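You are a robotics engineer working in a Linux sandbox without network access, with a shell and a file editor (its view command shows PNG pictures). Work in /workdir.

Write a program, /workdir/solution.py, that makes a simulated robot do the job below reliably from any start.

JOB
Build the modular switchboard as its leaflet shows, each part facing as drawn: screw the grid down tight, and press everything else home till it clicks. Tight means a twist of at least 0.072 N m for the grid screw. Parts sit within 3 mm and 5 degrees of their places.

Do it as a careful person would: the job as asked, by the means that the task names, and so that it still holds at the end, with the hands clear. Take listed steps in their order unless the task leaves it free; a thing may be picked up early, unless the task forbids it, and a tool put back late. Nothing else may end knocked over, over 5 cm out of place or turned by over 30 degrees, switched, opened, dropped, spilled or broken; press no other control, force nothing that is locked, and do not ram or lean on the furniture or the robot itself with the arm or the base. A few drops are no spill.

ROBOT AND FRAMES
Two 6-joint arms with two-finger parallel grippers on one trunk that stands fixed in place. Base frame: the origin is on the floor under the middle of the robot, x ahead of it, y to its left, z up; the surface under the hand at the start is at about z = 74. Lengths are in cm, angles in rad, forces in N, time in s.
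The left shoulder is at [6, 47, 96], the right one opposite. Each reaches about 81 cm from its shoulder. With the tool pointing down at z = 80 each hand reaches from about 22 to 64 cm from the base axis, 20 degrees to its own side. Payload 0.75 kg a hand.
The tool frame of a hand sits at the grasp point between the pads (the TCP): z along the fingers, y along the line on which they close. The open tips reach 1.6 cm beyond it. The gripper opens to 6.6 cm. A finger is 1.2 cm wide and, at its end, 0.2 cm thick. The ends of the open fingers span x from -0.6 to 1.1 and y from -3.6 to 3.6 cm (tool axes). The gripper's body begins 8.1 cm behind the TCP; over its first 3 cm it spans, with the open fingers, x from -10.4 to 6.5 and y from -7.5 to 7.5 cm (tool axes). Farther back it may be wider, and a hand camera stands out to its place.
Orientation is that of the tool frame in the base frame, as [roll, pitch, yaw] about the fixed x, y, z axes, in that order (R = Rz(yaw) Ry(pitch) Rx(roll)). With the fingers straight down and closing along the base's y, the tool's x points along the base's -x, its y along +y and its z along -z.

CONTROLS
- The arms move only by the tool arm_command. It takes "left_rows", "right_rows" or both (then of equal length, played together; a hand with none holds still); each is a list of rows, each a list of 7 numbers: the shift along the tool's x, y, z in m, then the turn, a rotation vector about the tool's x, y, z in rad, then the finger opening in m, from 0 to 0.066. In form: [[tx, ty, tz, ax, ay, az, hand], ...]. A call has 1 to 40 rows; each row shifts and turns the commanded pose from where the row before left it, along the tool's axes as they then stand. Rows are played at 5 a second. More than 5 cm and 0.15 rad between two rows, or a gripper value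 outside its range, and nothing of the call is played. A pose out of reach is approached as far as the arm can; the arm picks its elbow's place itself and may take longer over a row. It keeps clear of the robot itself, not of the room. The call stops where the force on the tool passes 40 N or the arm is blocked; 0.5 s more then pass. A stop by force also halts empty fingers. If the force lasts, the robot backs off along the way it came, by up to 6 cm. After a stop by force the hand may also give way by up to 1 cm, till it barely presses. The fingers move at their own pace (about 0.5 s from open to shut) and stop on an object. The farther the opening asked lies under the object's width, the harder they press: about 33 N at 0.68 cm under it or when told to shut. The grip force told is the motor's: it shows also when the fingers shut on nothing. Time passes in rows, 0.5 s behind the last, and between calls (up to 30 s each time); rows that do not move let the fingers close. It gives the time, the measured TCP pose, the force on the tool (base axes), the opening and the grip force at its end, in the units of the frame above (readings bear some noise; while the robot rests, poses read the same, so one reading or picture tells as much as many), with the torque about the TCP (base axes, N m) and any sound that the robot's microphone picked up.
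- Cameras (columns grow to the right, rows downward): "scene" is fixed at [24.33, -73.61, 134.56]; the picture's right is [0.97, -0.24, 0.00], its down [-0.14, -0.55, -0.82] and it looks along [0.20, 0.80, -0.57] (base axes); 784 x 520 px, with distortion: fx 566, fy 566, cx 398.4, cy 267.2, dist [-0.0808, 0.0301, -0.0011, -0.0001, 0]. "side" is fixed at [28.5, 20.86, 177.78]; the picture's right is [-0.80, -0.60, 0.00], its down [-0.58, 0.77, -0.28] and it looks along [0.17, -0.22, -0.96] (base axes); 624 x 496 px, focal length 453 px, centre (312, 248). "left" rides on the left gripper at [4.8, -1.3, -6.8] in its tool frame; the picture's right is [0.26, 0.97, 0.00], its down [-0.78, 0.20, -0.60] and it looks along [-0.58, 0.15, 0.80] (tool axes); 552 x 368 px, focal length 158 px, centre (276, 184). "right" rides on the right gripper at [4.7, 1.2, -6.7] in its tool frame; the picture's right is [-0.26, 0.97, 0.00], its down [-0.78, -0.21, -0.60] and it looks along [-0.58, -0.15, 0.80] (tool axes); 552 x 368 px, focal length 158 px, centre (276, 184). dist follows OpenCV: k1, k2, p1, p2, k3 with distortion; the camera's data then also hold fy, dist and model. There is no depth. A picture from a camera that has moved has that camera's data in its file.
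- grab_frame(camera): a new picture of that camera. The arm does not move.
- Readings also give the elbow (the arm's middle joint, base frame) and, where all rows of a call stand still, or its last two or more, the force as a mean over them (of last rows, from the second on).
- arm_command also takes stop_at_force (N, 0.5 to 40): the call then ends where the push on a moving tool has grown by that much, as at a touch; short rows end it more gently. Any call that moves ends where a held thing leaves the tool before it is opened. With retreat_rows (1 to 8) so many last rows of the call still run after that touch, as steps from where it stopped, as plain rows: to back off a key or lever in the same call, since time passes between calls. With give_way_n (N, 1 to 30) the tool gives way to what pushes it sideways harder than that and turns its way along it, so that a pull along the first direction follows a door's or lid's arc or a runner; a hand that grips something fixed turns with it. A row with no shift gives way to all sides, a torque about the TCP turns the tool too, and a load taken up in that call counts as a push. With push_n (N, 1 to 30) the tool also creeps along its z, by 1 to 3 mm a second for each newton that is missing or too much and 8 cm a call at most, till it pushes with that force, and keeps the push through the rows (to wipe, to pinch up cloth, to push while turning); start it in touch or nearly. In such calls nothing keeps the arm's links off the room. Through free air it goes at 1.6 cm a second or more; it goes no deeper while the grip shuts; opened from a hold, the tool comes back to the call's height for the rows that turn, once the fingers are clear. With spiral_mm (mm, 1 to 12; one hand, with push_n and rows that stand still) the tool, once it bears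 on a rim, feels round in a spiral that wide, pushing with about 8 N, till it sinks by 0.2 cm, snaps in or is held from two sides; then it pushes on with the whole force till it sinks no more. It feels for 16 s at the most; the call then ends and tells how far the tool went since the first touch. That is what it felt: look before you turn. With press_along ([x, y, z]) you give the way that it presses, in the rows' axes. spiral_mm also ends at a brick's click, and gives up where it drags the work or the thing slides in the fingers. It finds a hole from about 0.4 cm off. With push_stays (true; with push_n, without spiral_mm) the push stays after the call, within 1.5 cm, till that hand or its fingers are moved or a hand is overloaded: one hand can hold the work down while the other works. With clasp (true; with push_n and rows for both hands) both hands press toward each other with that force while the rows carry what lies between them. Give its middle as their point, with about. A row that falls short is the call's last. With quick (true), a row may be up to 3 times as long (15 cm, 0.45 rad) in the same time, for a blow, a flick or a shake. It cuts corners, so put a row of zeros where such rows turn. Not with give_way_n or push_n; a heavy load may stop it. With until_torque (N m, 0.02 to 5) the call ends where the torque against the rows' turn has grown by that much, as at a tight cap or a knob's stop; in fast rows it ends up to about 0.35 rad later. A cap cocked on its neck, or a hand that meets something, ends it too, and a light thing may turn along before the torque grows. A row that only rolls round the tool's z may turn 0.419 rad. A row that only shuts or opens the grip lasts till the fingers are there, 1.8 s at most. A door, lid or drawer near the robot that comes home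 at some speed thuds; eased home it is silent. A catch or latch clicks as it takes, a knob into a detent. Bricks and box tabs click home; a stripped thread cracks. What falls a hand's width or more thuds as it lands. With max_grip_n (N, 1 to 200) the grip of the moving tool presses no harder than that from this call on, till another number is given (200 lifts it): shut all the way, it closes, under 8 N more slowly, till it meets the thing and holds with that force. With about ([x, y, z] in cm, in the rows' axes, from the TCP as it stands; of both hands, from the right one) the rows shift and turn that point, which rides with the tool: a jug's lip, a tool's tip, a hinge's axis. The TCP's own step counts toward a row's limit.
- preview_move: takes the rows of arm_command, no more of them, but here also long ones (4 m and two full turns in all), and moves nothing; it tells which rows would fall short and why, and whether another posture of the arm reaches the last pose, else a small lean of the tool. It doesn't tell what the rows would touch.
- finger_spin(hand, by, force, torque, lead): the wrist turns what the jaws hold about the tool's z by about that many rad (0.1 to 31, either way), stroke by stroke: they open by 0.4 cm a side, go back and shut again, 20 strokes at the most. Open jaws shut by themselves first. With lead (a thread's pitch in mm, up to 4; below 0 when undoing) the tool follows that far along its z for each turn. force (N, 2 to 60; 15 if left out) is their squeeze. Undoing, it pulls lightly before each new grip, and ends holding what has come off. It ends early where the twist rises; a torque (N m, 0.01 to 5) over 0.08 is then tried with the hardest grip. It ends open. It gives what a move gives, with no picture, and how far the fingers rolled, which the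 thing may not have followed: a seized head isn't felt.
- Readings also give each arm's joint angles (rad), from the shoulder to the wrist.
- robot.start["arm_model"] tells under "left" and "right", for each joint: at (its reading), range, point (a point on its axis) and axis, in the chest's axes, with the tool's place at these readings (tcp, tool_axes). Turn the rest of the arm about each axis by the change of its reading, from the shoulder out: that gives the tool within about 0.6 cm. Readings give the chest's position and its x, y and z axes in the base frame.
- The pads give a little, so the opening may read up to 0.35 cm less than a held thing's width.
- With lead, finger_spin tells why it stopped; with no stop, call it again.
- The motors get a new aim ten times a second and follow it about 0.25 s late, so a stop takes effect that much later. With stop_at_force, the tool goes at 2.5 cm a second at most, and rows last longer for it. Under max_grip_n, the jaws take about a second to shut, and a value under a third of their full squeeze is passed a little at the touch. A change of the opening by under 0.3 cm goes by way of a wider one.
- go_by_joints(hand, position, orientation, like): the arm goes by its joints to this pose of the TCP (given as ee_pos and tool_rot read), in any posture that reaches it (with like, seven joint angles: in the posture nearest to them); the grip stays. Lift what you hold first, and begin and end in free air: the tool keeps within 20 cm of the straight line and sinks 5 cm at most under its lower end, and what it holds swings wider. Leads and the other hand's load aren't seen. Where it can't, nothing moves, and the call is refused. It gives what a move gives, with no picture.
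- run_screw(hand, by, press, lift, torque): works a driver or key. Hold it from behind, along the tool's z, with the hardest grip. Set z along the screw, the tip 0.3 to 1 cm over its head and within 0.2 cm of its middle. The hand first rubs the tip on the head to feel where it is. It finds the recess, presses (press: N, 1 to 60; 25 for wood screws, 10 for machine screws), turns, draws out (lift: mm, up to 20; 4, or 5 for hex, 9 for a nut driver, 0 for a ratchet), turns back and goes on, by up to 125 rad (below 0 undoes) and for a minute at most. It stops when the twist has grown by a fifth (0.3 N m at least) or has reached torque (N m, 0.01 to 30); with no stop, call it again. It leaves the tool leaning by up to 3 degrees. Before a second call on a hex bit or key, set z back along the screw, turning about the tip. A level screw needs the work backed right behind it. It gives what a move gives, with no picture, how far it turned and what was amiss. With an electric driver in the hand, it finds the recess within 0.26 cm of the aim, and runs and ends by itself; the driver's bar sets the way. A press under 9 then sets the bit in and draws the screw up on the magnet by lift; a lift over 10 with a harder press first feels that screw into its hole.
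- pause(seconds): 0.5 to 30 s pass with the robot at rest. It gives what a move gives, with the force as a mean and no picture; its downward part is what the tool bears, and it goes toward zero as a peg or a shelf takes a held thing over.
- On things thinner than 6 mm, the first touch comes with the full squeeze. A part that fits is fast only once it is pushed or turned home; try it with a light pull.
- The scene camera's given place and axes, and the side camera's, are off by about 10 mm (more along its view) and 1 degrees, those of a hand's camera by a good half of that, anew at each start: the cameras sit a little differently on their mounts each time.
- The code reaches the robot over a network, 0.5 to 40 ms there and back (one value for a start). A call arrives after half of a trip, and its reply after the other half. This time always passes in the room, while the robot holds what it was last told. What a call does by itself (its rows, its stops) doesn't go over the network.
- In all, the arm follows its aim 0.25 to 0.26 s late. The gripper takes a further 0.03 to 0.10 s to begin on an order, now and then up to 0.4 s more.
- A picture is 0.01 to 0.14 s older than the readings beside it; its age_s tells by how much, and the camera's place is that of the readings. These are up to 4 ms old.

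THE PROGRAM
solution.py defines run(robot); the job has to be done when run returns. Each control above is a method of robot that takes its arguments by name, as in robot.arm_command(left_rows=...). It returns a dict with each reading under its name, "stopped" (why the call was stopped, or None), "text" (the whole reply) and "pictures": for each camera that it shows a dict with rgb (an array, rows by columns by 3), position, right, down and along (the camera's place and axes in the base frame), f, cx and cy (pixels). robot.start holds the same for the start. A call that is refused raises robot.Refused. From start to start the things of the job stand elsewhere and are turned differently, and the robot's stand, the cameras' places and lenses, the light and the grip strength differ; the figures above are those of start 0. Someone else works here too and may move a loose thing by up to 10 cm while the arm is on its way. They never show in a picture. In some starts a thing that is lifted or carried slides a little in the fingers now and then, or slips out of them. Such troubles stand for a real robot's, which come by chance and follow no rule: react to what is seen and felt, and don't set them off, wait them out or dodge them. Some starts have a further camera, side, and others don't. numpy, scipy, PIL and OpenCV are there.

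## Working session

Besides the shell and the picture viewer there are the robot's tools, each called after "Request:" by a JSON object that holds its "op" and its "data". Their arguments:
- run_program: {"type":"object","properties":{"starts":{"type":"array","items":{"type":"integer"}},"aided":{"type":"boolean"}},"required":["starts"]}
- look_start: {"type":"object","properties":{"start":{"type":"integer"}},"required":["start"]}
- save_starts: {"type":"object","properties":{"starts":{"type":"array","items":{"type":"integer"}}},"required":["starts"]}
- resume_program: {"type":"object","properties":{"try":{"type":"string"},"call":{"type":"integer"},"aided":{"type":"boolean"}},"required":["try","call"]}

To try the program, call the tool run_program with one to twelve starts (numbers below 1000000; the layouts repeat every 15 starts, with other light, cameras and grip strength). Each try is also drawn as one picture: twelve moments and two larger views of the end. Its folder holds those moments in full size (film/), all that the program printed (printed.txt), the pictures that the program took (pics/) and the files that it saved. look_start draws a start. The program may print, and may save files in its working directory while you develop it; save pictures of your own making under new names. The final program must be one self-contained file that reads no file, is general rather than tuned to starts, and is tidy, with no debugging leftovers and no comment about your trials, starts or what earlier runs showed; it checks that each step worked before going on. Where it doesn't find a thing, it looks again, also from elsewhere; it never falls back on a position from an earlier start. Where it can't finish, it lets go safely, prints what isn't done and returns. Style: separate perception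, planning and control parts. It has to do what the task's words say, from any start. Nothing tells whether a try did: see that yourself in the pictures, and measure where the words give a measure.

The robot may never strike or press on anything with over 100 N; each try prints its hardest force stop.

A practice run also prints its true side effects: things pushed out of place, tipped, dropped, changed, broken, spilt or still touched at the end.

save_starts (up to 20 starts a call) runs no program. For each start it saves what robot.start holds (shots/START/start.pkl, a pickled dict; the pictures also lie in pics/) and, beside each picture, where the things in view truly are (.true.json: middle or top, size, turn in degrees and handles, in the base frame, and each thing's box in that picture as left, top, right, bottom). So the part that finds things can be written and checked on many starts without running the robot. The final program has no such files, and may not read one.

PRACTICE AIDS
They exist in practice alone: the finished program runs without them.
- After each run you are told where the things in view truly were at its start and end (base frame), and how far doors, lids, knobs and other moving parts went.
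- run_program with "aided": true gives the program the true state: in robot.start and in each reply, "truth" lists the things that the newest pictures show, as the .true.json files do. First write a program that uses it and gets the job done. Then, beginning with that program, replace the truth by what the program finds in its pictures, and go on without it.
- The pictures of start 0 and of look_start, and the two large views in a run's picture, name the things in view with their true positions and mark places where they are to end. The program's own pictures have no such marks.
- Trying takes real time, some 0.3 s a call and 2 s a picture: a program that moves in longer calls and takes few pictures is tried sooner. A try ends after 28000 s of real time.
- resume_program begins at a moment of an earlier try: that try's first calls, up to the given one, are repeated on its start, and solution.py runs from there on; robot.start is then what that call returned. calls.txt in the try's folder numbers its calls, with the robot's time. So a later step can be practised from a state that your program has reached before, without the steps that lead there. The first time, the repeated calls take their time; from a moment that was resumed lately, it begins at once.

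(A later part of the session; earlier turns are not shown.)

```bash
cd /workdir && sed -n 700,1021p src/f_job.py
```

```text
        """Turns a screw by one stroke of the wrist, the last ones with a light grip. Tells whether it was met."""
        arm, angle = self.arm, 0
        met = 0.6 < self.pinch(seat, grasp, 200 if seat.turned < THREAD / 2 else 9) < 1.05
        if met:
            before = arm.q[5]
            arm.roll(STROKE, until_torque=0.2)
            angle = abs(arm.q[5] - before)
            resists = arm.stopped or arm.width < EMPTY
            seat.turned += max(angle, STROKE / 2) + 2 * STROKE * bool(resists and seat.turned > 0.7 * THREAD)
        say('stroke', self.d[:3], angle, bool(arm.stopped), 'w', arm.width, arm.force[2], arm.torque[2], screws_truth(self))  #dbg
        arm.grip(opening)
        self.lift(1.3)
        arm.roll(-angle)
        return met

    def start_thread(self, seat, grasp):
        """Gives a planted screw its first turns and a light pull. One that comes along is the hand's load again."""
        arm, screw = self.arm, seat.part
        if not sum(self.spin(seat, grasp, WIDE_PINCH) for _ in range(2)):
            self.unseat(seat, None)
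        self.pinch(seat, grasp, 8)
        for goal in [shift(z=height) @ arm.tool for height in (1.1, 2.2)]:
            arm.settle(goal, learn=False)
            say('pull', dd(difference(arm.tool, goal)), arm.width, arm.force, screws_truth(self))  #dbg
            if arm.width < 2 * EMPTY or arm.tool[2, 3] < goal[2, 3] - 0.3:
                return arm.grip(SCREW_OPENING)
        self.built.remove(screw)
        screw.pose, seat.part, seat.turned = inverse(grasp) @ shift(z=0.8) @ seat.pose, None, 0
        arm.load, arm.purchase, arm.holds = screw, screw.pose, [screw.pose]
        raise Failure("the screw does not take its thread")

    def run_down(self, seat):
        """Spins the screw in till the fingers shut on nothing just over its seated head, and leaves it slack."""
        arm, start = plan_turning(self.arms, [*seat.pose[:2, 3], GRID_TOP + 0.13])
        grasp, misses = start @ shift(-0.15), 0
        self.use(arm).opening = WIDE_PINCH if seat.turned < 3 * STROKE else SCREW_OPENING
        self.travel(within_reach(arm, shift(z=1.8) @ grasp))
        if seat.turned < 3 * STROKE:
            self.start_thread(seat, shift(z=BOX_TOP - GRID_TOP) @ grasp)
        for extra in range(0, 10, 2):
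            while seat.turned < THREAD + extra * STROKE:
                misses = 0 if self.spin(seat, grasp, SCREW_OPENING) else misses + 1
                if misses > 5:
                    self.unseat(seat, None)
            proud = self.pinch(seat, shift(z=0.47) @ grasp) > 2 * EMPTY
            say('proud', arm.width, self.d[:3])  #dbg
            arm.grip(SCREW_OPENING)
            self.lift(1.0)
            if not proud:
                seat.part.pose = seat.pose
                arm.roll(SLACK)
                self.pinch(seat, start @ turn(SLACK * Z) @ shift(-0.15))
                arm.roll(-SLACK, 0.15)
                say('slack', arm.width, screws_truth(self))  #dbg
                arm.grip(SCREW_OPENING)
                return self.lift(2.5)
        self.unseat(seat, seat.part.pose)

    def fasten(self, seat):
        if seat.kind.plate:
            self.shuffle_in(seat)
        if seat.force:
            self.snap_home(seat)
        if seat.kind is SCREW:
            self.run_down(seat)

    def install(self, seat):
        if seat.part is None:
            self.bring(seat)
        self.fasten(seat)
        seat.done = True

    def feel_down(self, place):
        """Lowers a load that hangs in the fingers in an unknown way till it touches the mat, and leaves it there."""
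        arm = self.arm
        tool = place @ inverse(arm.load.pose)
        self.travel(within_reach(arm, shift(z=min(arm.load.shape.radius, 14)) @ tool))
        drop = -arm.tool[2, :3] * (apply(arm.tool, FINGERTIP)[2] - apply(place, arm.load.shape.corners())[:, 2].min() - 0.5)
        arm.play([np.r_[drop / 30, 0, 0, 0]] * 30, stop_at_force=12)
        self.loose.append(self.let_go(place))
        self.lose(self.loose[-1])


class Driving:
    """One hand turns a screw with the upright screwdriver while the other one's camera guides its tip."""

    HOVER, PRESS = 0.8, -0.7  # the heights over the head at which the tip is aimed

    def __init__(self, workplace, seat):
        self.workplace, self.screw = workplace, seat.part
        self.arm, self.watcher = workplace.arms
        self.head = apply(seat.pose, SCREW.shape.high * Z)
        self.views = []  # the watcher's poses, each with a picture without the screwdriver

    def pose(self, heading, rise):
        return driving_pose(self.arm, self.arm.load.pose, self.head + rise * Z, heading)

    def picture_from(self, view):
        if length(difference(view, self.watcher.tool)) > 0.5:
            self.workplace.travel(view)
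        return self.workplace.sight_box(self.screw)[0]

    def post_watcher(self):
        """Holds the screwdriver high over the screw while the watcher finds its places and sees the bare head."""
        workplace, arm = self.workplace, self.arm
        arm.move_joints(arm.calibration.joints(self.pose(0.6 * SWING[0], 11)))
        workplace.arm, workplace.keep_out = self.watcher, driving_room(arm, self.head)
        self.watcher.grip(0.5)
        views = plan_watching(self.watcher, self.watcher.picture(), self.head, [*workplace.things(), Thing(CLUTTER)])
        self.views = [(view, self.picture_from(view)) for view in views]
        fit = locate([picture for _, picture in self.views], self.screw, spread(0.06, 0.06, 0.1, *[1e-3] * 3), (3, 2))
        self.head = apply(fit.pose, SCREW.shape.high * Z)
        say('head', self.head, fit.found, fit.sought, [np.round(p.eye - self.head) for _, p in self.views])  #dbg

    def aim(self, heading, rise):
        """Brings the tip over the head by sight. Gives the hold with which the arm has to reckon at this heading."""
        arm = self.arm
        for _ in range(8):
            goal = self.pose(heading, rise)
            arm.go(goal, 0.3)
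            for _ in range(2):
                arm.settle(goal)
            self.views.reverse()
            sights = [(self.picture_from(view), background, arm.tool @ arm.load.pose) for view, background in self.views]
            expected = arm.tool @ arm.load.pose  #dbg
            seen = locate_driver(sights, 0.8 + 0.75 * rise)
            snap('obs', self.workplace, expected)  #dbg
            if seen is None:
                say('no tip')  #dbg
                rise = 2 * self.HOVER
                continue
            say('tip', heading, rise, dd(difference(seen, expected)), seen[:3, 3] - self.head, trace_blade.seen[1], self.workplace.fit.found, self.workplace.fit.sought)  #dbg
            arm.load.pose = inverse(arm.tool) @ seen
            if rise == self.HOVER and length(seen[:2, 3] - self.head[:2]) < 0.5 and tilt_of(seen) < 0.03:
                return arm.load.pose
            rise = max(rise / 2, self.HOVER)
        raise Failure("the screwdriver's tip does not come over the screw")

    def swing(self, headings, rise, holds):
        """Swings the hand round the tip. Gives the twist that the arm reads at the end."""
        arm, poses = self.arm, []
        for heading in headings:
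            share = (heading - SWING[0]) / (SWING[-1] - SWING[0])
            arm.load.pose = nudged(holds[0], share * difference(holds[-1], holds[0]))
            poses.append(self.pose(heading, rise))
        arm.follow(poses)
        return arm.twist_about(self.head)

    def stroke(self, holds, friction):
        """Sets the tip into the recess and turns in small steps till the screw is tight. Gives the twist at the end."""
        arm, width = self.arm, self.arm.width
        for _ in range(3):
            arm.settle(self.pose(SWING[0], 0.3))
            if length((arm.tool @ arm.load.pose)[:2, 3] - self.head[:2]) < 0.06:
                break
        arm.go(self.pose(SWING[0], self.PRESS), 0.04)
        twists = [0, 0]
        for heading, free in zip(SWING[1:], friction):
            twists = [*twists[-2:], self.swing([heading], self.PRESS, holds) - free]
            say('  turn', heading, np.array(twists), (arm.tool @ arm.load.pose)[:3, 3] - self.head, arm.width, arm.force[2], screws_truth(self.workplace, True))  #dbg
            if np.mean(twists) > TIGHT or arm.width < width - 0.05:
                break
        slips = arm.width < width - 0.05
        twist = np.mean(twists[1:] if slips else twists)
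        self.swing([min(heading + 0.03, SWING[0])], self.PRESS, holds)
        arm.go(shift(z=self.HOVER + 0.4) @ arm.tool, 0.06)
        if slips and twist < TIGHT:
            raise Failure("the screwdriver slips in the fingers")
        self.swing(SWING[SWING >= heading][::-1], self.HOVER, holds)
        return twist

    def tighten(self):
        """Gives the twist that the screw has taken, over what the arm's friction shows in a swing through the air."""
        self.post_watcher()
        first = self.aim(SWING[0], 3.2)
        friction = [self.swing([heading], self.HOVER, [first]) for heading in SWING[1:]]
        say('friction', np.array(friction))  #dbg
        friction = np.polyval(np.polyfit(SWING[1:], friction, 4), SWING[1:])
        last = self.aim(SWING[-1], self.HOVER)
        self.swing(SWING[::-1], self.HOVER, [first, last])
        drift = None
        for _ in range(10):
            first = self.aim(SWING[0], self.HOVER)
            drift = difference(last, first) if drift is None else drift
            twist = self.stroke([first, nudged(first, drift)], friction)
            if twist > TIGHT:
                return twist
        raise Failure("the screw does not get tight")


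class Job(Builder):
    """Goes through the leaflet's steps, and tries again where one of them fails."""

    def __init__(self, robot):
        super().__init__(robot)
        self.progress = 0

    def steps(self):
        """What is to be done, in words and as functions."""
        steps, screws = [("find the parts", self.survey)], [seat for seat in self.seats if seat.kind is SCREW]
        for seat in self.seats:
            steps.append((f"fit the {seat.kind.name}", functools.partial(self.install, seat)))
            if seat is screws[-1]:
                steps.append(("centre the grid", self.centre_grid))
                steps += [("tighten a grid screw", functools.partial(self.tighten, screw)) for screw in screws]
                steps.append(("put the screwdriver back", self.return_driver))
        return steps

    def take_driver(self, holds):
        """Takes the screwdriver in the best of these holds. Tells whether any of them is possible."""
        driver, = self.supply(DRIVER)
        carry = plan_handling(self.arms[0], driver.pose, holds, self.things(driver))
        if np.isfinite(carry.cost):
            say('PLAN driver', carry.cost, driver.pose[:3, 3], carry.held[:3, 2:].T, carry.arm.calibration.joints(carry.goal @ carry.take))  #dbg
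            driver.pose = carry.goal
            self.take(driver, carry)
        return np.isfinite(carry.cost)

    def raise_driver(self):
        """Takes the screwdriver across the fingers, by way of the empty rack where it lies far off, and stands it up."""
        arm = self.use(self.arms[0])
        if not arm.load and not self.take_driver(WORKING_HOLDS):
            if self.take_driver(FAR_HOLDS):
                self.set_down(*plan_laying(arm, [DRIVER_RELAY], self.things()))
            if not self.take_driver(WORKING_HOLDS):
                raise Failure("the hand cannot take the screwdriver where it lies")
        if arm.linkage.posture > 0:
            self.travel(arm.calibration.tool(arm.station(1.1)))
            arm.move_joints(arm.station(-0.6))
        else:
            arm.go(within_reach(arm, shift(z=4) @ arm.tool), 0.4)

    def level_driver(self):
        """Sends the watching hand away and bends the other one's wrist down again."""
        arm = self.arms[0]
        if self.keep_out or arm.q[4] < 0.2:
            self.use(arm)
            self.keep_out = []
            if arm.q[4] < -0.4:
                self.lift(3)
            arm.move_joints(arm.station(-0.6))
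            arm.move_joints(arm.station(1.1))

    def tighten(self, seat):
        self.raise_driver()
        print(f"A grid screw took a twist of {Driving(self, seat).tighten():.2f} N m.")

    def return_driver(self):
        """Lays the screwdriver back into its rest; by way of the empty rack, for another hold, where that is far off."""
        arm = self.arms[0]
        self.level_driver()
        for _ in range(3):
            if arm.load:
                self.check_hold(arm.picture())
                self.set_down(*plan_laying(arm, [self.driver_home, DRIVER_RELAY], self.things()))
                self.confirm(self.loose[-1], arm.picture())
            driver, = self.supply(DRIVER)
            if length(apply(driver.pose, [0 * Z, HANDLE * Z]) - apply(self.driver_home, [0 * Z, HANDLE * Z])).max() < 2.5:
                return self.sight_grid()
            carry = plan_handling(arm, shift(z=0.35) @ self.driver_home, FAR_HOLDS, self.things(driver))
            if np.isinf(carry.cost) or not (self.take_driver([carry.held]) or self.take_driver(FAR_HOLDS)):
                break
        raise Failure("the screwdriver does not get back into its rest")

    def recover(self):
        """Frees the working hand after a step has failed."""
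        for arm in self.arms:
            if arm.opening == 0:
                arm.grip(0 if arm.load else arm.width + 0.6)
            if arm.load and arm.width < EMPTY:
                self.lost.append(Part(arm.load.kind, arm.wake @ arm.load.pose))
                arm.load = None
        self.level_driver()
        arm = self.arm
        if arm and not arm.load:
            self.lift(np.clip(8 - apply(arm.tool, FINGERTIP)[2], 0, 4))
        if arm and arm.load:
            if arm.load.kind is DRIVER:
                place, fall = plan_laying(arm, [self.driver_home, DRIVER_RELAY], self.things())
            else:
                place, fall = plan_set_down(arm, self.things()), 0
            try:
                self.set_down(place, fall)
            except Failure:
                if not arm.load or arm.width < EMPTY:
                    raise
                self.feel_down(place)

    def persist(self, step, attempts=8):
        for attempt in range(attempts):
            try:
                if attempt:
                    self.recover()
                return step()
            except Failure as failure:
                say('FAILURE', failure)  #dbg
                if attempt == attempts - 1:
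                    raise

    def build(self):
        for _, step in self.steps():  #final
        for _, step in self.steps()[self.progress:]:  #dbg
            if not checkpoint(self): self.progress += 1; continue  #dbg
            self.persist(step)
            self.progress += 1

    def withdraw(self):
        """Puts down whatever is still held and takes the hand out of the way."""
        for step in (self.recover, self.recover, lambda: self.travel(self.arm.rest)) if self.arm else ():
            with contextlib.suppress(Failure):
                step()


def run(robot):
    job = Job(robot)  #final
    job = restored(robot) or Job(robot)  #dbg
    try:
        job.build()
        print("The switchboard is built.")
    except Failure as failure:
        print(f"Stopped because {failure}. Not done: " + ", ".join(name for name, _ in job.steps()[job.progress:]))
    job.withdraw()
```

```bash
cd /workdir && cat src/e_control.py
```

```text
# ======================================================================================
# Control
# ======================================================================================


def camera_pose(shot):
    pose = shift(*shot["position"])
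    pose[:3, :3] = Rotation.from_matrix(np.array([shot["right"], shot["down"], shot["along"]]).T).as_matrix()
    return pose


class Arm:
    """Moves one arm in the work frame, and makes up for the sag and the friction of its soft joints."""

    SAG = np.array([0, -11.2, -7.6, -7, -2.4, 0]) / 1000
    FRICTION = np.array([2, 4.5, 4, 3.3, 3.4, 3.2]) / 1000
    LOAD_FRICTION = np.array([0, 5.7, 4, 0, 2, 0]) / 1000

    def __init__(self, robot, side, on_reply):
        self.robot, self.side, self.on_reply = robot, side, on_reply
        self.linkage = Linkage(robot.start, side)
        self.read(robot.start)
        mount = inverse(self.linkage.pose(self.q)) @ camera_pose(robot.start["pictures"][side])
        self.calibration = Calibration(self.linkage, mount)
        self.aim = self.q  # what the motors were last told; None where the robot has changed that by itself
        self.way = self.q[None]  # the joint angles along its latest move
        self.trim = np.zeros(6)
        self.opening = WIDEST
        self.load = None  # what the hand holds, placed in the tool's frame
        self.holds = []  # the poses in which to expect it there
        self.purchase = None  # the pose in which it was meant to be held

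    def read(self, reply):
        pose = shift(*reply[self.side + "_ee_pos"])
        pose[:3, :3] = Rotation.from_euler("xyz", reply[self.side + "_tool_rot"]).as_matrix()
        self.linkage.posture = -1 if reply[self.side + "_joint angles"][5] < 0 else 1
        self.q = self.linkage.joints(pose)
        self.width = reply[self.side + "_width"]
        self.force, self.torque = (np.array(reply[self.side + name]) for name in ("_contact_force", "_ft_torque"))
        self.stopped = reply.get("stopped")
        self.reply = reply  #dbg

    @property
    def tool(self):
        return self.calibration.tool(self.q)

    @property
    def wake(self):
        """The tool's pose a moment before it came to rest."""
        return self.calibration.tool(self.way[max(length(self.way - self.q).argmin() - 2, 0)])

    @property
    def rest(self):
        """A pose on the arm's own side, out of the other arm's way."""
        return self.calibration.base @ shift(*self.linkage.shoulder + [29, 0, 10]) @ FINGERS_DOWN

    def station(self, bend):
        """Joint angles with room for the wrist to bend up or down like this, on the way from the shoulder to the box."""
        outward = -apply(self.calibration.base, self.linkage.shoulder)
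        return np.array([self.linkage.sense * np.arctan2(outward[1], outward[0]), 0, 2.06, 0, bend, 0])

    @property
    def slide(self):
        """How far the load has slid out from between the pads."""
        return (apply(inverse(self.load.pose), PAD) - apply(inverse(self.purchase), PAD))[2]

    def twist_about(self, point):
        """The torque on the tool about the upright through the point, in N m."""
        return (self.torque + np.cross(self.tool[:3, 3] - point, self.force) / 100)[2]

    def body(self):
        """Points on the hand and on what it holds, with their margins."""
        points, margins = hand_points(max(self.width, self.opening), self.calibration.mount)
        if self.load:
            held = apply(self.load.pose, self.load.shape.surface())
            points, margins = np.r_[points, held], np.r_[margins, np.zeros(len(held))]
        return points, margins

    def aims(self, joints):
        """The aims that draw the joints through these angles; the first one only takes up the slack."""
        at, aims = self.q, []
        for q in joints:
            levers = self.linkage.weight_levers(q)
            pull = np.clip((q - at) / 0.001, -1, 1)
            lead = self.trim + self.SAG * levers + pull * (self.FRICTION + self.LOAD_FRICTION * abs(levers))
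            aims += [q + lead] if aims else [at + lead, q + lead]
            at = np.where(abs(pull) < 1, at, q)
        return aims

    def play(self, steps, **options):
        """Sends rows for these steps in the tool's axes."""
        rows = [[*np.round(np.divide(step, [100, 100, 100, 1, 1, 1]), 7).tolist(), self.opening / 100] for step in steps]
        for first in range(0, len(rows), 40):
            try:
                self.on_reply(self.robot.arm_command(**{self.side + "_rows": rows[first:first + 40]}, **options))
            except self.robot.Refused as refusal:
                self.aim = None
                raise Failure("the robot refused a move") from refusal
            if self.stopped or "push_n" in options:
                self.aim = None
                return

    def follow(self, tools):
        """Runs through the tool poses, one in each row."""
        self.follow_joints(self.calibration.joints(np.array(tools)))

    def follow_joints(self, joints):
        if self.aim is None:
            self.settle(self.tool, learn=False)
        aims, steps = self.aims(joints), []
        for before, after in itertools.pairwise(map(self.linkage.pose, [self.aim, *aims])):
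            step = difference(inverse(before) @ after, shift())
            count = int(max(length(step[:3]) / 4.9, length(step[3:]) / 0.149)) + 1
            steps += [np.r_[apply(turn(-step[3:] * i / count), step[:3]), step[3:]] / count for i in range(count)]
        self.aim, self.way = aims[-1], np.array([self.q, *joints])
        self.play(steps)
        if self.stopped:
            raise Failure("the arm was stopped on its way")

    def settle(self, goal, learn=True):
        """Goes the last millimetres to a pose, by an aim that does not build on earlier ones."""
        aim = self.aims([self.calibration.joints(goal)])[-1]
        pose = self.linkage.pose(aim)
        try:
            self.on_reply(self.robot.go_by_joints(hand=self.side, position=pose[:3, 3].tolist(),
                                                  orientation=Rotation.from_matrix(pose[:3, :3]).as_euler("xyz").tolist(),
                                                  like=np.insert(aim, 2, 0).tolist()))
            self.aim = self.q if self.stopped else aim
        except self.robot.Refused:
            self.aim = self.q if self.aim is None else self.aim
            self.follow([goal])
        if learn and length(goal[:3, 3] - self.tool[:3, 3]) < 0.4:
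            self.trim = np.clip(self.trim + 0.15 * (self.calibration.joints(goal) - self.q), -0.008, 0.008)

    def insist(self, goal):
        """Settles at a pose; where the tool stops short of it, it is aimed past it."""
        self.settle(goal)
        aim = goal
        for _ in range(2):
            if 0.15 < length(goal[:3, 3] - self.tool[:3, 3]) < 0.7:
                aim = nudged(aim, 0.7 * difference(goal, self.tool))
                self.settle(aim, learn=False)

    def go(self, goal, pace=1.0):
        self.follow(sweep(self, self.tool, goal, pace))

    def travel(self, goal, things):
        self.follow(route(self, goal, things))
        self.settle(goal)

    def move_joints(self, goal):
        """Turns all joints evenly to these angles."""
        self.follow_joints(np.linspace(self.q, goal, int(abs(goal - self.q).max() / 0.09) + 2)[1:])

    def grip(self, opening, rows=3, **options):
        self.opening = float(np.clip(opening, 0, WIDEST))
        self.play(np.zeros((rows, 6)), **options)

    def push(self, force, rows, **options):
        """Presses straight down."""
        self.play(np.zeros((rows, 6)), push_n=force, press_along=(-self.tool[2, :3]).tolist(), **options)

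    def roll(self, angle, rate=0.4, **options):
        """Turns the last joint alone."""
        if self.aim is None:
            self.settle(self.tool, learn=False)
        count = int(abs(angle) / rate) + 1
        self.aim = self.aim + self.linkage.sense * angle * np.eye(6)[5]
        self.play([np.eye(6)[5] * angle / count] * count, **options)

    def picture(self):
        shot = self.robot.grab_frame(camera=self.side)["pictures"][self.side]
        return Picture(shot, self.q, self.width, self.calibration.mount, self.calibration.camera(self.q)[0])
```

```bash
cd /workdir && cat src/d_planning.py
```

```text
# ======================================================================================
# Planning
# ======================================================================================

LEANS = lattice(*[np.linspace(-40, 40, 9) * DEG] * 2, [0])
ATTITUDES = np.array([turn(lean) @ turn(roll * Z) @ FINGERS_DOWN for lean in LEANS[length(LEANS) < 43 * DEG]
                      for roll in np.arange(-180, 180, 20) * DEG])
FINGER_GAP, SEAT_GAP = 0.9, 0.25  # how much wider than a part the fingers open: on the bench, and in the box
# Manners of taking a part: how far the fingers are skewed and leant against it, which closing undoes, and their gap.
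SQUARE = (0, 0, FINGER_GAP)
AWKWARD = [SQUARE, *lattice(np.array([-45, -30, -15, 15, 30, 45]) * DEG, [0], [FINGER_GAP]),
           *lattice([0], np.arange(-20, 21, 10) * DEG, [0.4])]
STEEPEST = 56 * DEG  # how far the fingers may lean from straight down
RELAY_COST, SKEW_COST = 5, 12
CRAMPED = 14  # the cost from which on it may pay to move other parts out of the way first
STROKE = 5.2  # how far the wrist turns a screw in one go
SWING = np.linspace(0.84, -0.84, 22)  # the headings through which a level hand turns the upright screwdriver
DRIVER_RELAY = shift(*RACK_PLACES[0] + np.array([0, 1.6, -0.6])) @ turn(-94.6 * DEG * X) @ shift(z=-HANDLE)


class Failure(Exception):
    """A step did not work."""


def strain(arm, tools, reserve=1.0):
    """How hard it is for the arm to work finely at these tool poses; infinite where it has not that much in reserve."""
    linkage, q = arm.linkage, arm.calibration.joints(tools)
    spare = (np.minimum(q - linkage.low, linkage.high - q) / [0.1, 0.04, 0.1, 0.1, 0.06, 0.15]).min(-1)
    bend = np.minimum(q[..., 2], (q + arm.calibration.error(q))[..., 2]) - linkage.crank
    stretch = 1 / np.sin(np.maximum(bend, 0.1) / 2)
    cost = 0.5 * np.maximum(stretch - 2, 0) ** 2 + np.maximum(2 - spare, 0) ** 2
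    spare = np.min([spare, bend / 0.3, linkage.posture * q[..., 4] / 0.3, (2.2 - abs(q[..., 3])) / 0.6], 0)
    return np.where(spare > reserve, cost, np.inf)


def clearance(body, tools, things):
    """For each tool pose, the least room between the body (points with their margins) and the things."""
    points, margins = body
    if tools[..., 0, 0].size * len(points) > 40_000:
        return np.concatenate([clearance(body, half, things) for half in np.array_split(tools, 2)])
    placed = points @ np.swapaxes(tools[..., :3, :3], -1, -2) + tools[..., None, :3, 3]
    room = np.full(placed.shape[:-1], 5.0)
    for thing in things:
        local = apply(inverse(thing.pose), placed)
        near = ((local > thing.shape.low - 4) & (local < thing.shape.high + 4)).all(-1)
        room[near] = np.minimum(room[near], thing.shape.distance(local[near]))
    return (room - margins).min(-1)


def within_reach(arm, tool, pivot=np.zeros(3)):
    """The tool pose, leant towards the shoulder about a point of its frame as far as it takes for the arm to reach it."""
    shoulder = apply(arm.calibration.base, arm.linkage.shoulder)
    for _ in range(45):
        if length(tool[:3, 3] - tool[:3, 2] * arm.linkage.hand - shoulder) < arm.linkage.span - 1.2:
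            break
        lean = DEG * unit(np.cross(shoulder - tool[:3, 3], tool[:3, 2]))
        tool = nudged(tool @ shift(*pivot), np.r_[0, 0, 0, lean]) @ shift(*-pivot)
    return tool


def backed_off(tools, distance):
    """The tool poses drawn back upwards, square to the line on which the fingers close."""
    closing, result = tools[..., :3, 1], tools.copy()
    result[..., :3, 3] += distance * unit(Z - closing * closing[..., 2:])
    return result


def sweep(arm, start, goal, pace=1.0):
    """Tool poses, a row apart, along a straight line; the last joint turns evenly, within its range."""
    rolls = arm.calibration.joints(np.array([start, goal]))[:, 5]
    swing = unit(np.cross(start[:3, 2], goal[:3, 2])) * np.arccos(np.clip(start[:3, 2] @ goal[:3, 2], -1, 1))
    way = goal[:3, 3] - start[:3, 3]
    count = int(max(length(way) / 3.5, (np.ptp(rolls) + length(swing) + length(way[:2]) / 50) / 0.13) / pace) + 1
    poses = []
    for fraction in np.arange(1, count) / count:
        pose = within_reach(arm, nudged(start, fraction * np.r_[way, swing]))
        roll = rolls[0] + fraction * (rolls[1] - rolls[0]) - arm.calibration.joints(pose)[5]
        poses.append(pose @ turn(arm.linkage.sense * roll * Z))
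    return poses + [goal]


def route(arm, goal, things):
    """The lowest free way to the goal: straight up, across, and straight down."""
    start, body = arm.tool, arm.body()
    tips = [pose[2, 3] for pose in (start, goal)]
    best, least = None, np.inf
    retreats = np.array([(0, 0), (-5, 0), (0, 5), (-10, 0), (-3, 10)]) * [1, np.sign(arm.linkage.shoulder[1])]
    for retreat, rise in itertools.product(retreats, (0, 1.5, 3, 4.5, 6, 8, 10, 13, 16)):
        ends = [within_reach(arm, shift(z=max(min(tips) + rise - pose[2, 3], 0)) @ pose) for pose in (start, goal)]
        stops = [ends[0], *(within_reach(arm, shift(*retreat) @ end) for end in ends if retreat.any()), ends[1]]
        across = [pose for a, b in itertools.pairwise(stops) for pose in sweep(arm, a, b)]
        if np.isinf(strain(arm, np.array(across))).any():
            continue
        room = clearance(body, np.array([ends[0], *across]), things)
        risk = (np.maximum(1.8 - room, 0) ** 3).sum()
        if room.min() > -0.6 and risk < 0.9 * least:
            best, least = sweep(arm, start, ends[0], 0.6) + across + sweep(arm, ends[1], goal, 0.5), risk
        if least == 0:
            break
    if best is None:
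        raise Failure("there is no free way for the arm")
    return best


def viewpoints(arm, target, distance, things, glance=0.0):
    """Free tool poses from which the hand camera has the target in the open part of its picture, a glance aside."""
    eye = arm.calibration.mount[:3, 3]
    tools, outward = ATTITUDES.copy(), unit(eye * [1, 1, 0])
    tools[:, :3, 3] = target - tools[:, :3, :3] @ (eye + distance * apply(turn(glance * outward), unit(Z - 0.2 * outward)))
    tools = tools[strain(arm, tools) < 2]
    return tools[clearance(arm.body(), tools, things) > 2]


def search_pattern(near):
    """Points to look at, each with the camera's distance: three rounds over the bench, outwards from a point."""
    views = []
    for distance, offset in ((17, 0), (14, 4), (21, -3)):
        targets = lattice(np.array([-10, 2, 13]) + offset / 2, np.arange(-36, 37, 9) + offset)
        for x, y in [near[:2]] * 3 + sorted(targets, key=lambda target: length(target - near[:2])):
            views.append((np.array([x, y, BOX_TOP if abs(x) < BOX_X and abs(y) < BOX_Y else 2]), distance))
    return views


@functools.cache
def grasps(kind):
    """Tool poses in the part's frame that hold it, the part's width between the pads, and what speaks against each."""
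    tools, widths, costs = [], [], []
    for (point, line, width), half, pitch in itertools.product(kind.grips, (0, np.pi), np.arange(-180, 180, 6) * DEG):
        across = shift(*point) @ turn(unit(np.cross(X, line)) * np.arccos(line[0])) @ turn((half + np.pi / 2) * Z)
        steep = kind is SCREW and abs(np.sin(pitch)) > 0.6
        for setback in (0, 0.28 * np.sign(pitch))[:1 + steep]:  # keeps the tips off the mat where a screw lies
            tools.append(across @ shift(setback) @ turn(pitch * Y) @ FINGERS_DOWN @ shift(*-PAD))
            widths.append(width)
            unusual, shaft_hidden = point[2] != kind.grips[0][0][2], kind is SCREW and tools[-1][2, 0] > -0.15
            costs.append(8 * unusual + 12 * (setback != 0) + 1.5 * shaft_hidden)
    return np.array(tools), np.array(widths), np.array(costs)


def posture_cost(arm, tools):
    tilt = np.arccos(np.clip(-tools[..., 2, 2], -1, 1))
    camera_high = np.maximum(tools[..., 2, 0], 0)
    cost = strain(arm, tools) + (tilt / (30 * DEG)) ** 2 + (tools[..., 2, 1] / 0.15) ** 2 + 2 * camera_high
    return np.where((tilt < STEEPEST) & (abs(tools[..., 2, 1]) < 0.4), cost, np.inf)


def crowding_cost(arm, tools, opening, things):
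    """The cost of the hand's nearness to things while it comes down to the tool poses."""
    opening, descent = min(opening, WIDEST), np.array([backed_off(tools, rise) for rise in (0, 1, 2.5, 4.5)])
    body = hand_points(opening, arm.calibration.mount)
    exposed = [thing for thing in things if isinstance(thing, Part) and thing.exposed]
    room = np.min([clearance(body, poses, [thing for thing in things if thing not in exposed]) for poses in descent], 0)
    costs = np.where(room > -0.1, (np.maximum(0.6 - room, 0) / 0.33) ** 2, np.inf)
    for part in exposed:
        near = np.flatnonzero(np.isfinite(costs) & (length(tools[:, :3, 3] - part.pose[:3, 3]) < 20))
        if len(near):
            poses = descent[:3, near]
            rim = (apply(part.pose, part.shape.edges[:, 0]) - poses[..., None, :3, 3]) @ poses[..., :3, :3]
            room = np.minimum([clearance(body, at, [part]) for at in poses], finger_distance(rim, opening).min(-1)).min(0)
            wanted = 1.4 if part.pose[0, 3] < MAT_X[0] + 2 else 0.85
            costs[near] += np.where(room > 0, (np.maximum(wanted - room, 0) / 0.3) ** 2, np.inf)
    return costs


def grasp_costs(arm, tools, openings, things):
    """What it costs to have the hand at each of the tool poses, with the fingers that far open."""
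    costs = posture_cost(arm, tools)
    for opening in set(openings):
        chosen = (costs < 30) & (openings == opening)
        costs[chosen] += crowding_cost(arm, tools[chosen], opening, things)
    return np.where((costs < 30) & (openings < WIDEST), costs, np.inf)


def askew(tools, widths, skew, lean, gap):
    """The grasps skewed about the upright through their pads and leant sideways, and the openings that they need."""
    turned, sideways = tools.copy(), unit(np.cross(tools[:, :3, 1], Z))
    turned[:, :3, :3] = Rotation.from_rotvec(skew * Z + lean * sideways).as_matrix() @ tools[:, :3, :3]
    turned[:, :3, 3] += (tools[:, :3, :3] - turned[:, :3, :3]) @ PAD
    return turned, (widths + 2.3 * abs(np.sin(skew))) / np.cos(skew) + 0.5 * abs(lean) + gap


@dataclass
class Carry:
    """One way to take a part and to put it somewhere else."""
    cost: float = np.inf
    arm: object = None
    take: np.ndarray = None  # the tool in the part's frame as the fingers close
    opening: float = 0.0
    held: np.ndarray = None  # the part in the tool's frame once they have closed
    width: float = 0.0
    goal: np.ndarray = None
    final: bool = True  # whether the goal is the part's seat, and not a place to change the grasp
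    then: object = None  # the carry that is to follow

    def ends(self, pose):
        """The tool's poses wherever it takes or leaves a part that starts from this pose."""
        return [pose @ self.take, self.goal @ inverse(self.held), *(self.then.ends(self.goal) if self.then else ())]


def cheapest(carries):
    return min(carries, key=lambda carry: carry.cost, default=Carry())


def plan_takes(arms, kind, pose, things, manners=(SQUARE,)):
    """For each arm its best grasps of a part: their numbers, and for each the cost, the tool's pose and the opening."""
    tools, widths, drawbacks = grasps(kind)
    takes, openings = map(np.array, zip(*(askew(pose @ tools, widths, *manner) for manner in manners)))
    options = []
    for arm in arms:
        costs = np.array([grasp_costs(arm, *each, things) for each in zip(takes, openings)])
        costs += SKEW_COST * length(np.subtract(manners, manners[0]))[:, None] + drawbacks
        usable = np.argsort(costs.min(0))[:min(np.isfinite(costs.min(0)).sum(), 150)]
        best = costs.argmin(0)[usable], usable
        options += [(arm, usable, costs[best], takes[best], openings[best])] if len(usable) else []
    return options


def plan_direct(arms, kind, pose, goals, things, gap=FINGER_GAP, options=None):
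    """The best way to move a part to one of the goals in a single grasp, which opens by the gap there."""
    tools, widths, _ = grasps(kind)
    options, carries = plan_takes(arms, kind, pose, things) if options is None else options, []
    for (arm, usable, costs, takes, openings), goal in itertools.product(options, goals):
        total = costs + 1.5 * grasp_costs(arm, goal @ tools[usable], widths[usable] + gap, things)
        i, grasp = total.argmin(), usable[total.argmin()]
        carries.append(Carry(total[i], arm, inverse(pose) @ takes[i], openings[i], inverse(tools[grasp]), widths[grasp], goal))
    return cheapest(carries)


def free_places(kind, rests, things):
    """Poses on the mat, in these ways of resting, where the part has room all round; for a plate, the empty racks."""
    if kind.plate:
        places = np.array([shift(*place) @ t for place in RACK_PLACES for t in kind.turns(2)])
        return places[clearance((kind.shape.surface() * 0.9, 0), shift(z=0.3) @ places, things) > 0.1]
    spots = [shift(*spot) for spot in lattice(np.arange(-10.6, 18, 1.5), np.arange(-38, 38, 1.5), [0])]
    yaws = kind.turns(1 if kind.symmetry == ROUND and len(rests) == 1 else 12)
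    places = (np.array(spots)[:, None] @ np.array([yaw @ rest for yaw in yaws for rest in rests])).reshape(-1, 4, 4)
    corners = kind.shape.corners() @ np.swapaxes(places[:, :3, :3], 1, 2) + places[:, None, :3, 3]
    places = places[((corners[..., 0] > MAT_X[0]) & (abs(corners[..., 1]) < MAT_Y[1])).all(1)]
    places = np.random.default_rng(0).permutation(places)[:12_000]
    others = [thing for thing in things if thing.shape is not BENCH]
    for points, rise in ((kind.shape.corners(), 0), (kind.shape.surface(), 0), (kind.shape.surface(), 1.5)):
        places = places[clearance((points, 0), shift(z=rise) @ places, others) > 1.0]
    return places


def plan_relay(arms, part, places, things, goals=(), manners=(SQUARE,)):
    """A carry to one of the places; where goals are given, to one from which a second carry leads to them."""
    tools, options = grasps(part.kind)[0], plan_takes(arms, part.kind, part.pose, things, manners)

    def ease(ends):
        costs = np.full(len(places), np.inf)
        for arm, usable, there, *_ in ends:
            place, grasp = np.nonzero(places[:, 2, :3] @ tools[usable, :3, 2].T < -np.cos(STEEPEST))
            np.minimum.at(costs, place, there[grasp] + posture_cost(arm, places[place] @ tools[usable[grasp]]))
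        return costs

    def toppling(poses):
        return (part.kind is SCREW) * (6 + np.maximum(MAT_X[0] + 5 - poses[..., 0, 3], 0))

    rough = ease(options) + toppling(places)
    if goals:
        seating = [(0, 0, SEAT_GAP)]
        rough += ease(sum((plan_takes(arms, part.kind, goal, things, seating) for goal in goals[:2]), []))
    best, tried = Carry(), 0
    while rough.min(initial=np.inf) < best.cost - 1 and tried < (10 if best.arm else 60):
        place, tried = places[rough.argmin()], tried + 1
        rough += 1.5 * (length(places[:, :3, 3] - place[:3, 3]) < 2) * (places[:, :3, 0] @ place[:3, 0] > 0.8)
        first = plan_direct(arms, part.kind, part.pose, [place], things, options=options)
        first.cost += toppling(place)
        if goals:
            first.then = plan_direct(arms, part.kind, place, goals, things, SEAT_GAP)
            first.cost += first.then.cost
        best = cheapest([best, first])
    return replace(best, cost=best.cost + RELAY_COST, final=False)


def plan_towards(arms, parts, seat_pose, things):
    """Of these like parts the one that is the easiest to bring to the seat, and its next carry."""
    kind = parts[0].kind
    goals = [seat_pose @ t for t in kind.turns(kind.symmetry)]

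    def direct(part, around):
        facing_shows = tilt_of(part.pose) < 0.5 or kind.symmetry == kind.outlines
        return plan_direct(arms, kind, part.pose, goals, around, SEAT_GAP) if facing_shows else Carry()

    def relay(part, around):
        return plan_relay(arms, part, free_places(kind, [shift()], around), around, goals)

    def fetch(part, around):
        """Stands up what has fallen, and brings nearer what no hand can take squarely."""
        if tilt_of(part.pose) > 0.1 or np.isinf(plan_direct(arms, kind, part.pose, [part.pose], around).cost):
            return plan_relay(arms, part, free_places(kind, [shift()], around), around, manners=AWKWARD)
        return Carry()

    def roll_over(part, around):
        """Lays what has fallen on its side, at a place where another grasp can stand it up."""
        if tilt_of(part.pose) > 0.6 and not kind.plate:
            sides = [rest @ t for rest in lying_poses(kind) if tilt_of(rest) < 2 for t in kind.turns(2)]
            upright = [shift(-4, 0, 10) @ t for t in kind.turns(4)]
            return plan_relay(arms, part, free_places(kind, sides, around), around, upright, AWKWARD)
        return Carry()

    best = parts[0], Carry()
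    ways = (0, direct), (RELAY_COST + 4, relay), (99, fetch), (99, roll_over)
    for (good_enough, way), part in itertools.product(ways, parts):
        if best[1].cost > good_enough:
            carry = way(part, [thing for thing in things if thing is not part])
            best = min(best, (part, carry), key=lambda plan: plan[1].cost)
    return best


def plan_carry(arms, parts, seat_pose, things, loose):
    """The next part to take, and its carry: one of these like parts, or a loose one that is in the hand's way."""
    best = plan_towards(arms, parts, seat_pose, things)
    if best[1].cost < CRAMPED:
        return best
    movable = [other for other in loose if other not in parts and other.exposed]
    part, carry = plan_towards(arms, parts, seat_pose, [thing for thing in things if thing not in movable])
    if carry.cost + CRAMPED < best[1].cost + RELAY_COST:
        ends = np.array(carry.ends(part.pose))
        kept_free = [Thing(Shape(solids=block(9, 5, -12, 2, -2)), end) for end in ends]
        nuisance = {other: crowding_cost(carry.arm, ends, carry.opening, [other]).max()
                    + 99 * (clearance((part.shape.surface(), 0), carry.goal, [other]) < 1) for other in movable}
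        for other in sorted((other for other in movable if nuisance[other] > 2), key=nuisance.get, reverse=True):
            around = [thing for thing in things if thing is not other]
            aside = plan_relay(arms, other, free_places(other.kind, [shift()], around + kept_free), around)
            if aside.cost + 4 < best[1].cost:
                return other, aside
    return best


def plan_set_down(arm, things):
    """A free place near the hand where it can stand or lay down what it holds."""
    kind = arm.load.kind
    lying = [rest @ t for rest in lying_poses(kind) for t in kind.turns(kind.outlines)]
    for rests in ([shift()], lying):
        places = free_places(kind, rests, things)
        tools = places @ inverse(arm.load.pose)
        costs = posture_cost(arm, tools) + 0.05 * length(tools[:, :3, 3] - arm.tool[:3, 3])
        near = np.argsort(costs)[:200]
        costs = costs[near] + crowding_cost(arm, tools[near], arm.width + FINGER_GAP, things)
        if np.isfinite(costs).any():
            return places[near[costs.argmin()]]
    raise Failure(f"there is no place to put the {kind.name} down")


def plan_press(arms, part, point, things):
    """The arm, the opening and the tool's pose with which the fingertips touch the part on both sides of the point."""
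    tools, widths, _ = grasps(part.kind)
    tools, openings = part.pose @ tools, (0.78 if part.kind is FAN else 0.5) * widths
    lowest = FINGERTIP - np.clip(5 * tools[:, 2, :1], -0.48, 0.48) * X
    tools[:, :3, 3] = point - (tools[:, :3, :3] @ lowest[..., None])[..., 0]
    costs = np.array([grasp_costs(arm, shift(z=0.2) @ tools, openings, things) for arm in arms])
    if np.isinf(costs.min()):
        raise Failure(f"no hand can press on the {part.kind.name}")
    arm, best = np.unravel_index(costs.argmin(), costs.shape)
    return arms[arm], openings[best], tools[best]


def plan_turning(arms, point):
    """The arm that can best spin its upright tool over the point, and the tool's pose at the start of a stroke."""
    options = []
    for arm in arms:
        tool = within_reach(arm, shift(*point) @ FINGERS_DOWN @ shift(z=-FINGERTIP[2]))
        tool = shift(*point - apply(tool, FINGERTIP * Z)) @ tool
        tool = tool @ turn(-arm.linkage.sense * arm.calibration.joints(tool)[5] * Z)
        options.append((strain(arm, tool) + 100 * tilt_of(tool @ FINGERS_DOWN), arm, tool @ turn(-STROKE / 2 * Z)))
    cost, arm, tool = min(options, key=lambda option: option[0])
    if np.isinf(cost):
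        raise Failure("no hand can stand upright over the screw")
    return arm, tool


def handle_holds(stations, pitches, depths):
    """Poses of the screwdriver across the fingers, with its tip on the camera's side and pitched forward."""
    return [shift(*FINGERTIP - depth * Z) @ turn(-(90 + pitch) * DEG * Y) @ shift(z=-station)
            for station, pitch, depth in lattice(stations, pitches, depths)]


WORKING_HOLDS = handle_holds([HANDLE], [0, 5], [1.25, 1.1, 0.95, 0.8])
FAR_HOLDS = handle_holds([HANDLE, HANDLE + 0.5, HANDLE + 3.7, HANDLE + 4], [0, 10, 20, 25, 30, 35], [1.05, 0.85, 0.7, 0.55])


def plan_handling(arm, pose, holds, things):
    """The best of these holds for a screwdriver that lies at the pose. The goal is that pose, spun to suit the hand."""
    spun, opening, carries = pose @ np.array(DRIVER.turns(120)), 2 * DRIVER.shape.high[0] + FINGER_GAP, []
    for hold in holds:
        tools, fingertip = spun @ inverse(hold), apply(inverse(hold), FINGERTIP)
        costs = strain(arm, tools) + 10 * (1 + tools[:, 2, 2]) - 16 * length(fingertip[:2]) + 2 * abs(fingertip[2] - HANDLE)
        usable = np.flatnonzero((costs < 20) & (tools[:, 2, 2] < -0.6))
        if len(usable):
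            costs = costs[usable] + crowding_cost(arm, tools[usable], opening, things)
            carries.append(Carry(costs.min(), arm, inverse(hold), opening, hold, 2.7, spun[usable[costs.argmin()]]))
    return cheapest(carries)


def plan_laying(arm, places, things):
    """The first of these places at which the hand can let go of the screwdriver, and how high above it."""
    for place, rise in itertools.product(places, (0.35, 0.6)):
        carry = plan_handling(arm, shift(z=rise) @ place, [arm.load.pose], things)
        if np.isfinite(carry.cost):
            return shift(z=-rise) @ carry.goal, rise
    raise Failure("there is no place to put the screwdriver down")


def driving_pose(arm, hold, tip, heading):
    """The tool's pose that has the screwdriver upright on its tip, swung by the heading out of the arm's plane."""
    outward, fingers = tip - apply(arm.calibration.base, arm.linkage.shoulder), hold[2, :3]
    yaw = np.arctan2(outward[1], outward[0]) - np.arctan2(fingers[1], fingers[0]) + heading
    return shift(*tip) @ turn(yaw * Z) @ inverse(hold)


def driving_room(arm, head):
    """The room that the screwdriver and the hand take up while they work over a screw's head."""
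    hand = Shape(solids=span((-24, 3.5), (-5.8, 5.8), (-32, -3)) + span((0, 6.6), (-3, 3), (-10, -6)))
    return [Thing(Shape(solids=drum(0.5, 0, 10) + drum(2, 10, 35)), shift(*head)),
            *(Thing(hand, driving_pose(arm, arm.load.pose, head, heading)) for heading in SWING[::7])]


def plan_watching(arm, picture, point, things):
    """The two tool poses from which the camera that took the picture best tells where a blade stands over the point."""
    tools, blade = np.empty((0, 4, 4)), point + np.array([*ring(0.7, 0), *ring(1.5, 3), *ring(1, 6.5)])
    for distance, glance in lattice([12, 14, 16, 19, 22, 26], [0, -0.4, 0.4, -0.7, 0.7]):
        if len(tools) < 600:
            more = viewpoints(arm, point + 2.5 * Z, distance, things, glance)
            cameras = more @ arm.calibration.mount
            shown = picture.shows(apply(picture.camera, (blade - cameras[:, None, :3, 3]) @ cameras[:, :3, :3])).all(1)
            steep = unit(cameras[:, :3, 3] - point)[:, 2] > 0.4
            tools = np.concatenate([tools, more[shown & steep & (arm.calibration.joints(more)[:, 4] > 0.5)]])
    rays = (tools @ arm.calibration.mount)[:, :3, 3] - point
    blur = length(rays) / np.sqrt(length(unit(rays)[:, :2]))
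    joints = arm.calibration.joints(tools)
    costs = np.hypot(blur[:, None], blur) / (length(np.cross(unit(rays)[:, None], unit(rays))) + 1e-6)
    costs *= 1 + 0.06 * length(joints[:, None] - joints)
    if costs.min(initial=np.inf) > 200:
        raise Failure("the other hand cannot watch the screw")
    return [tools[i] for i in np.unravel_index(costs.argmin(), costs.shape)]
```

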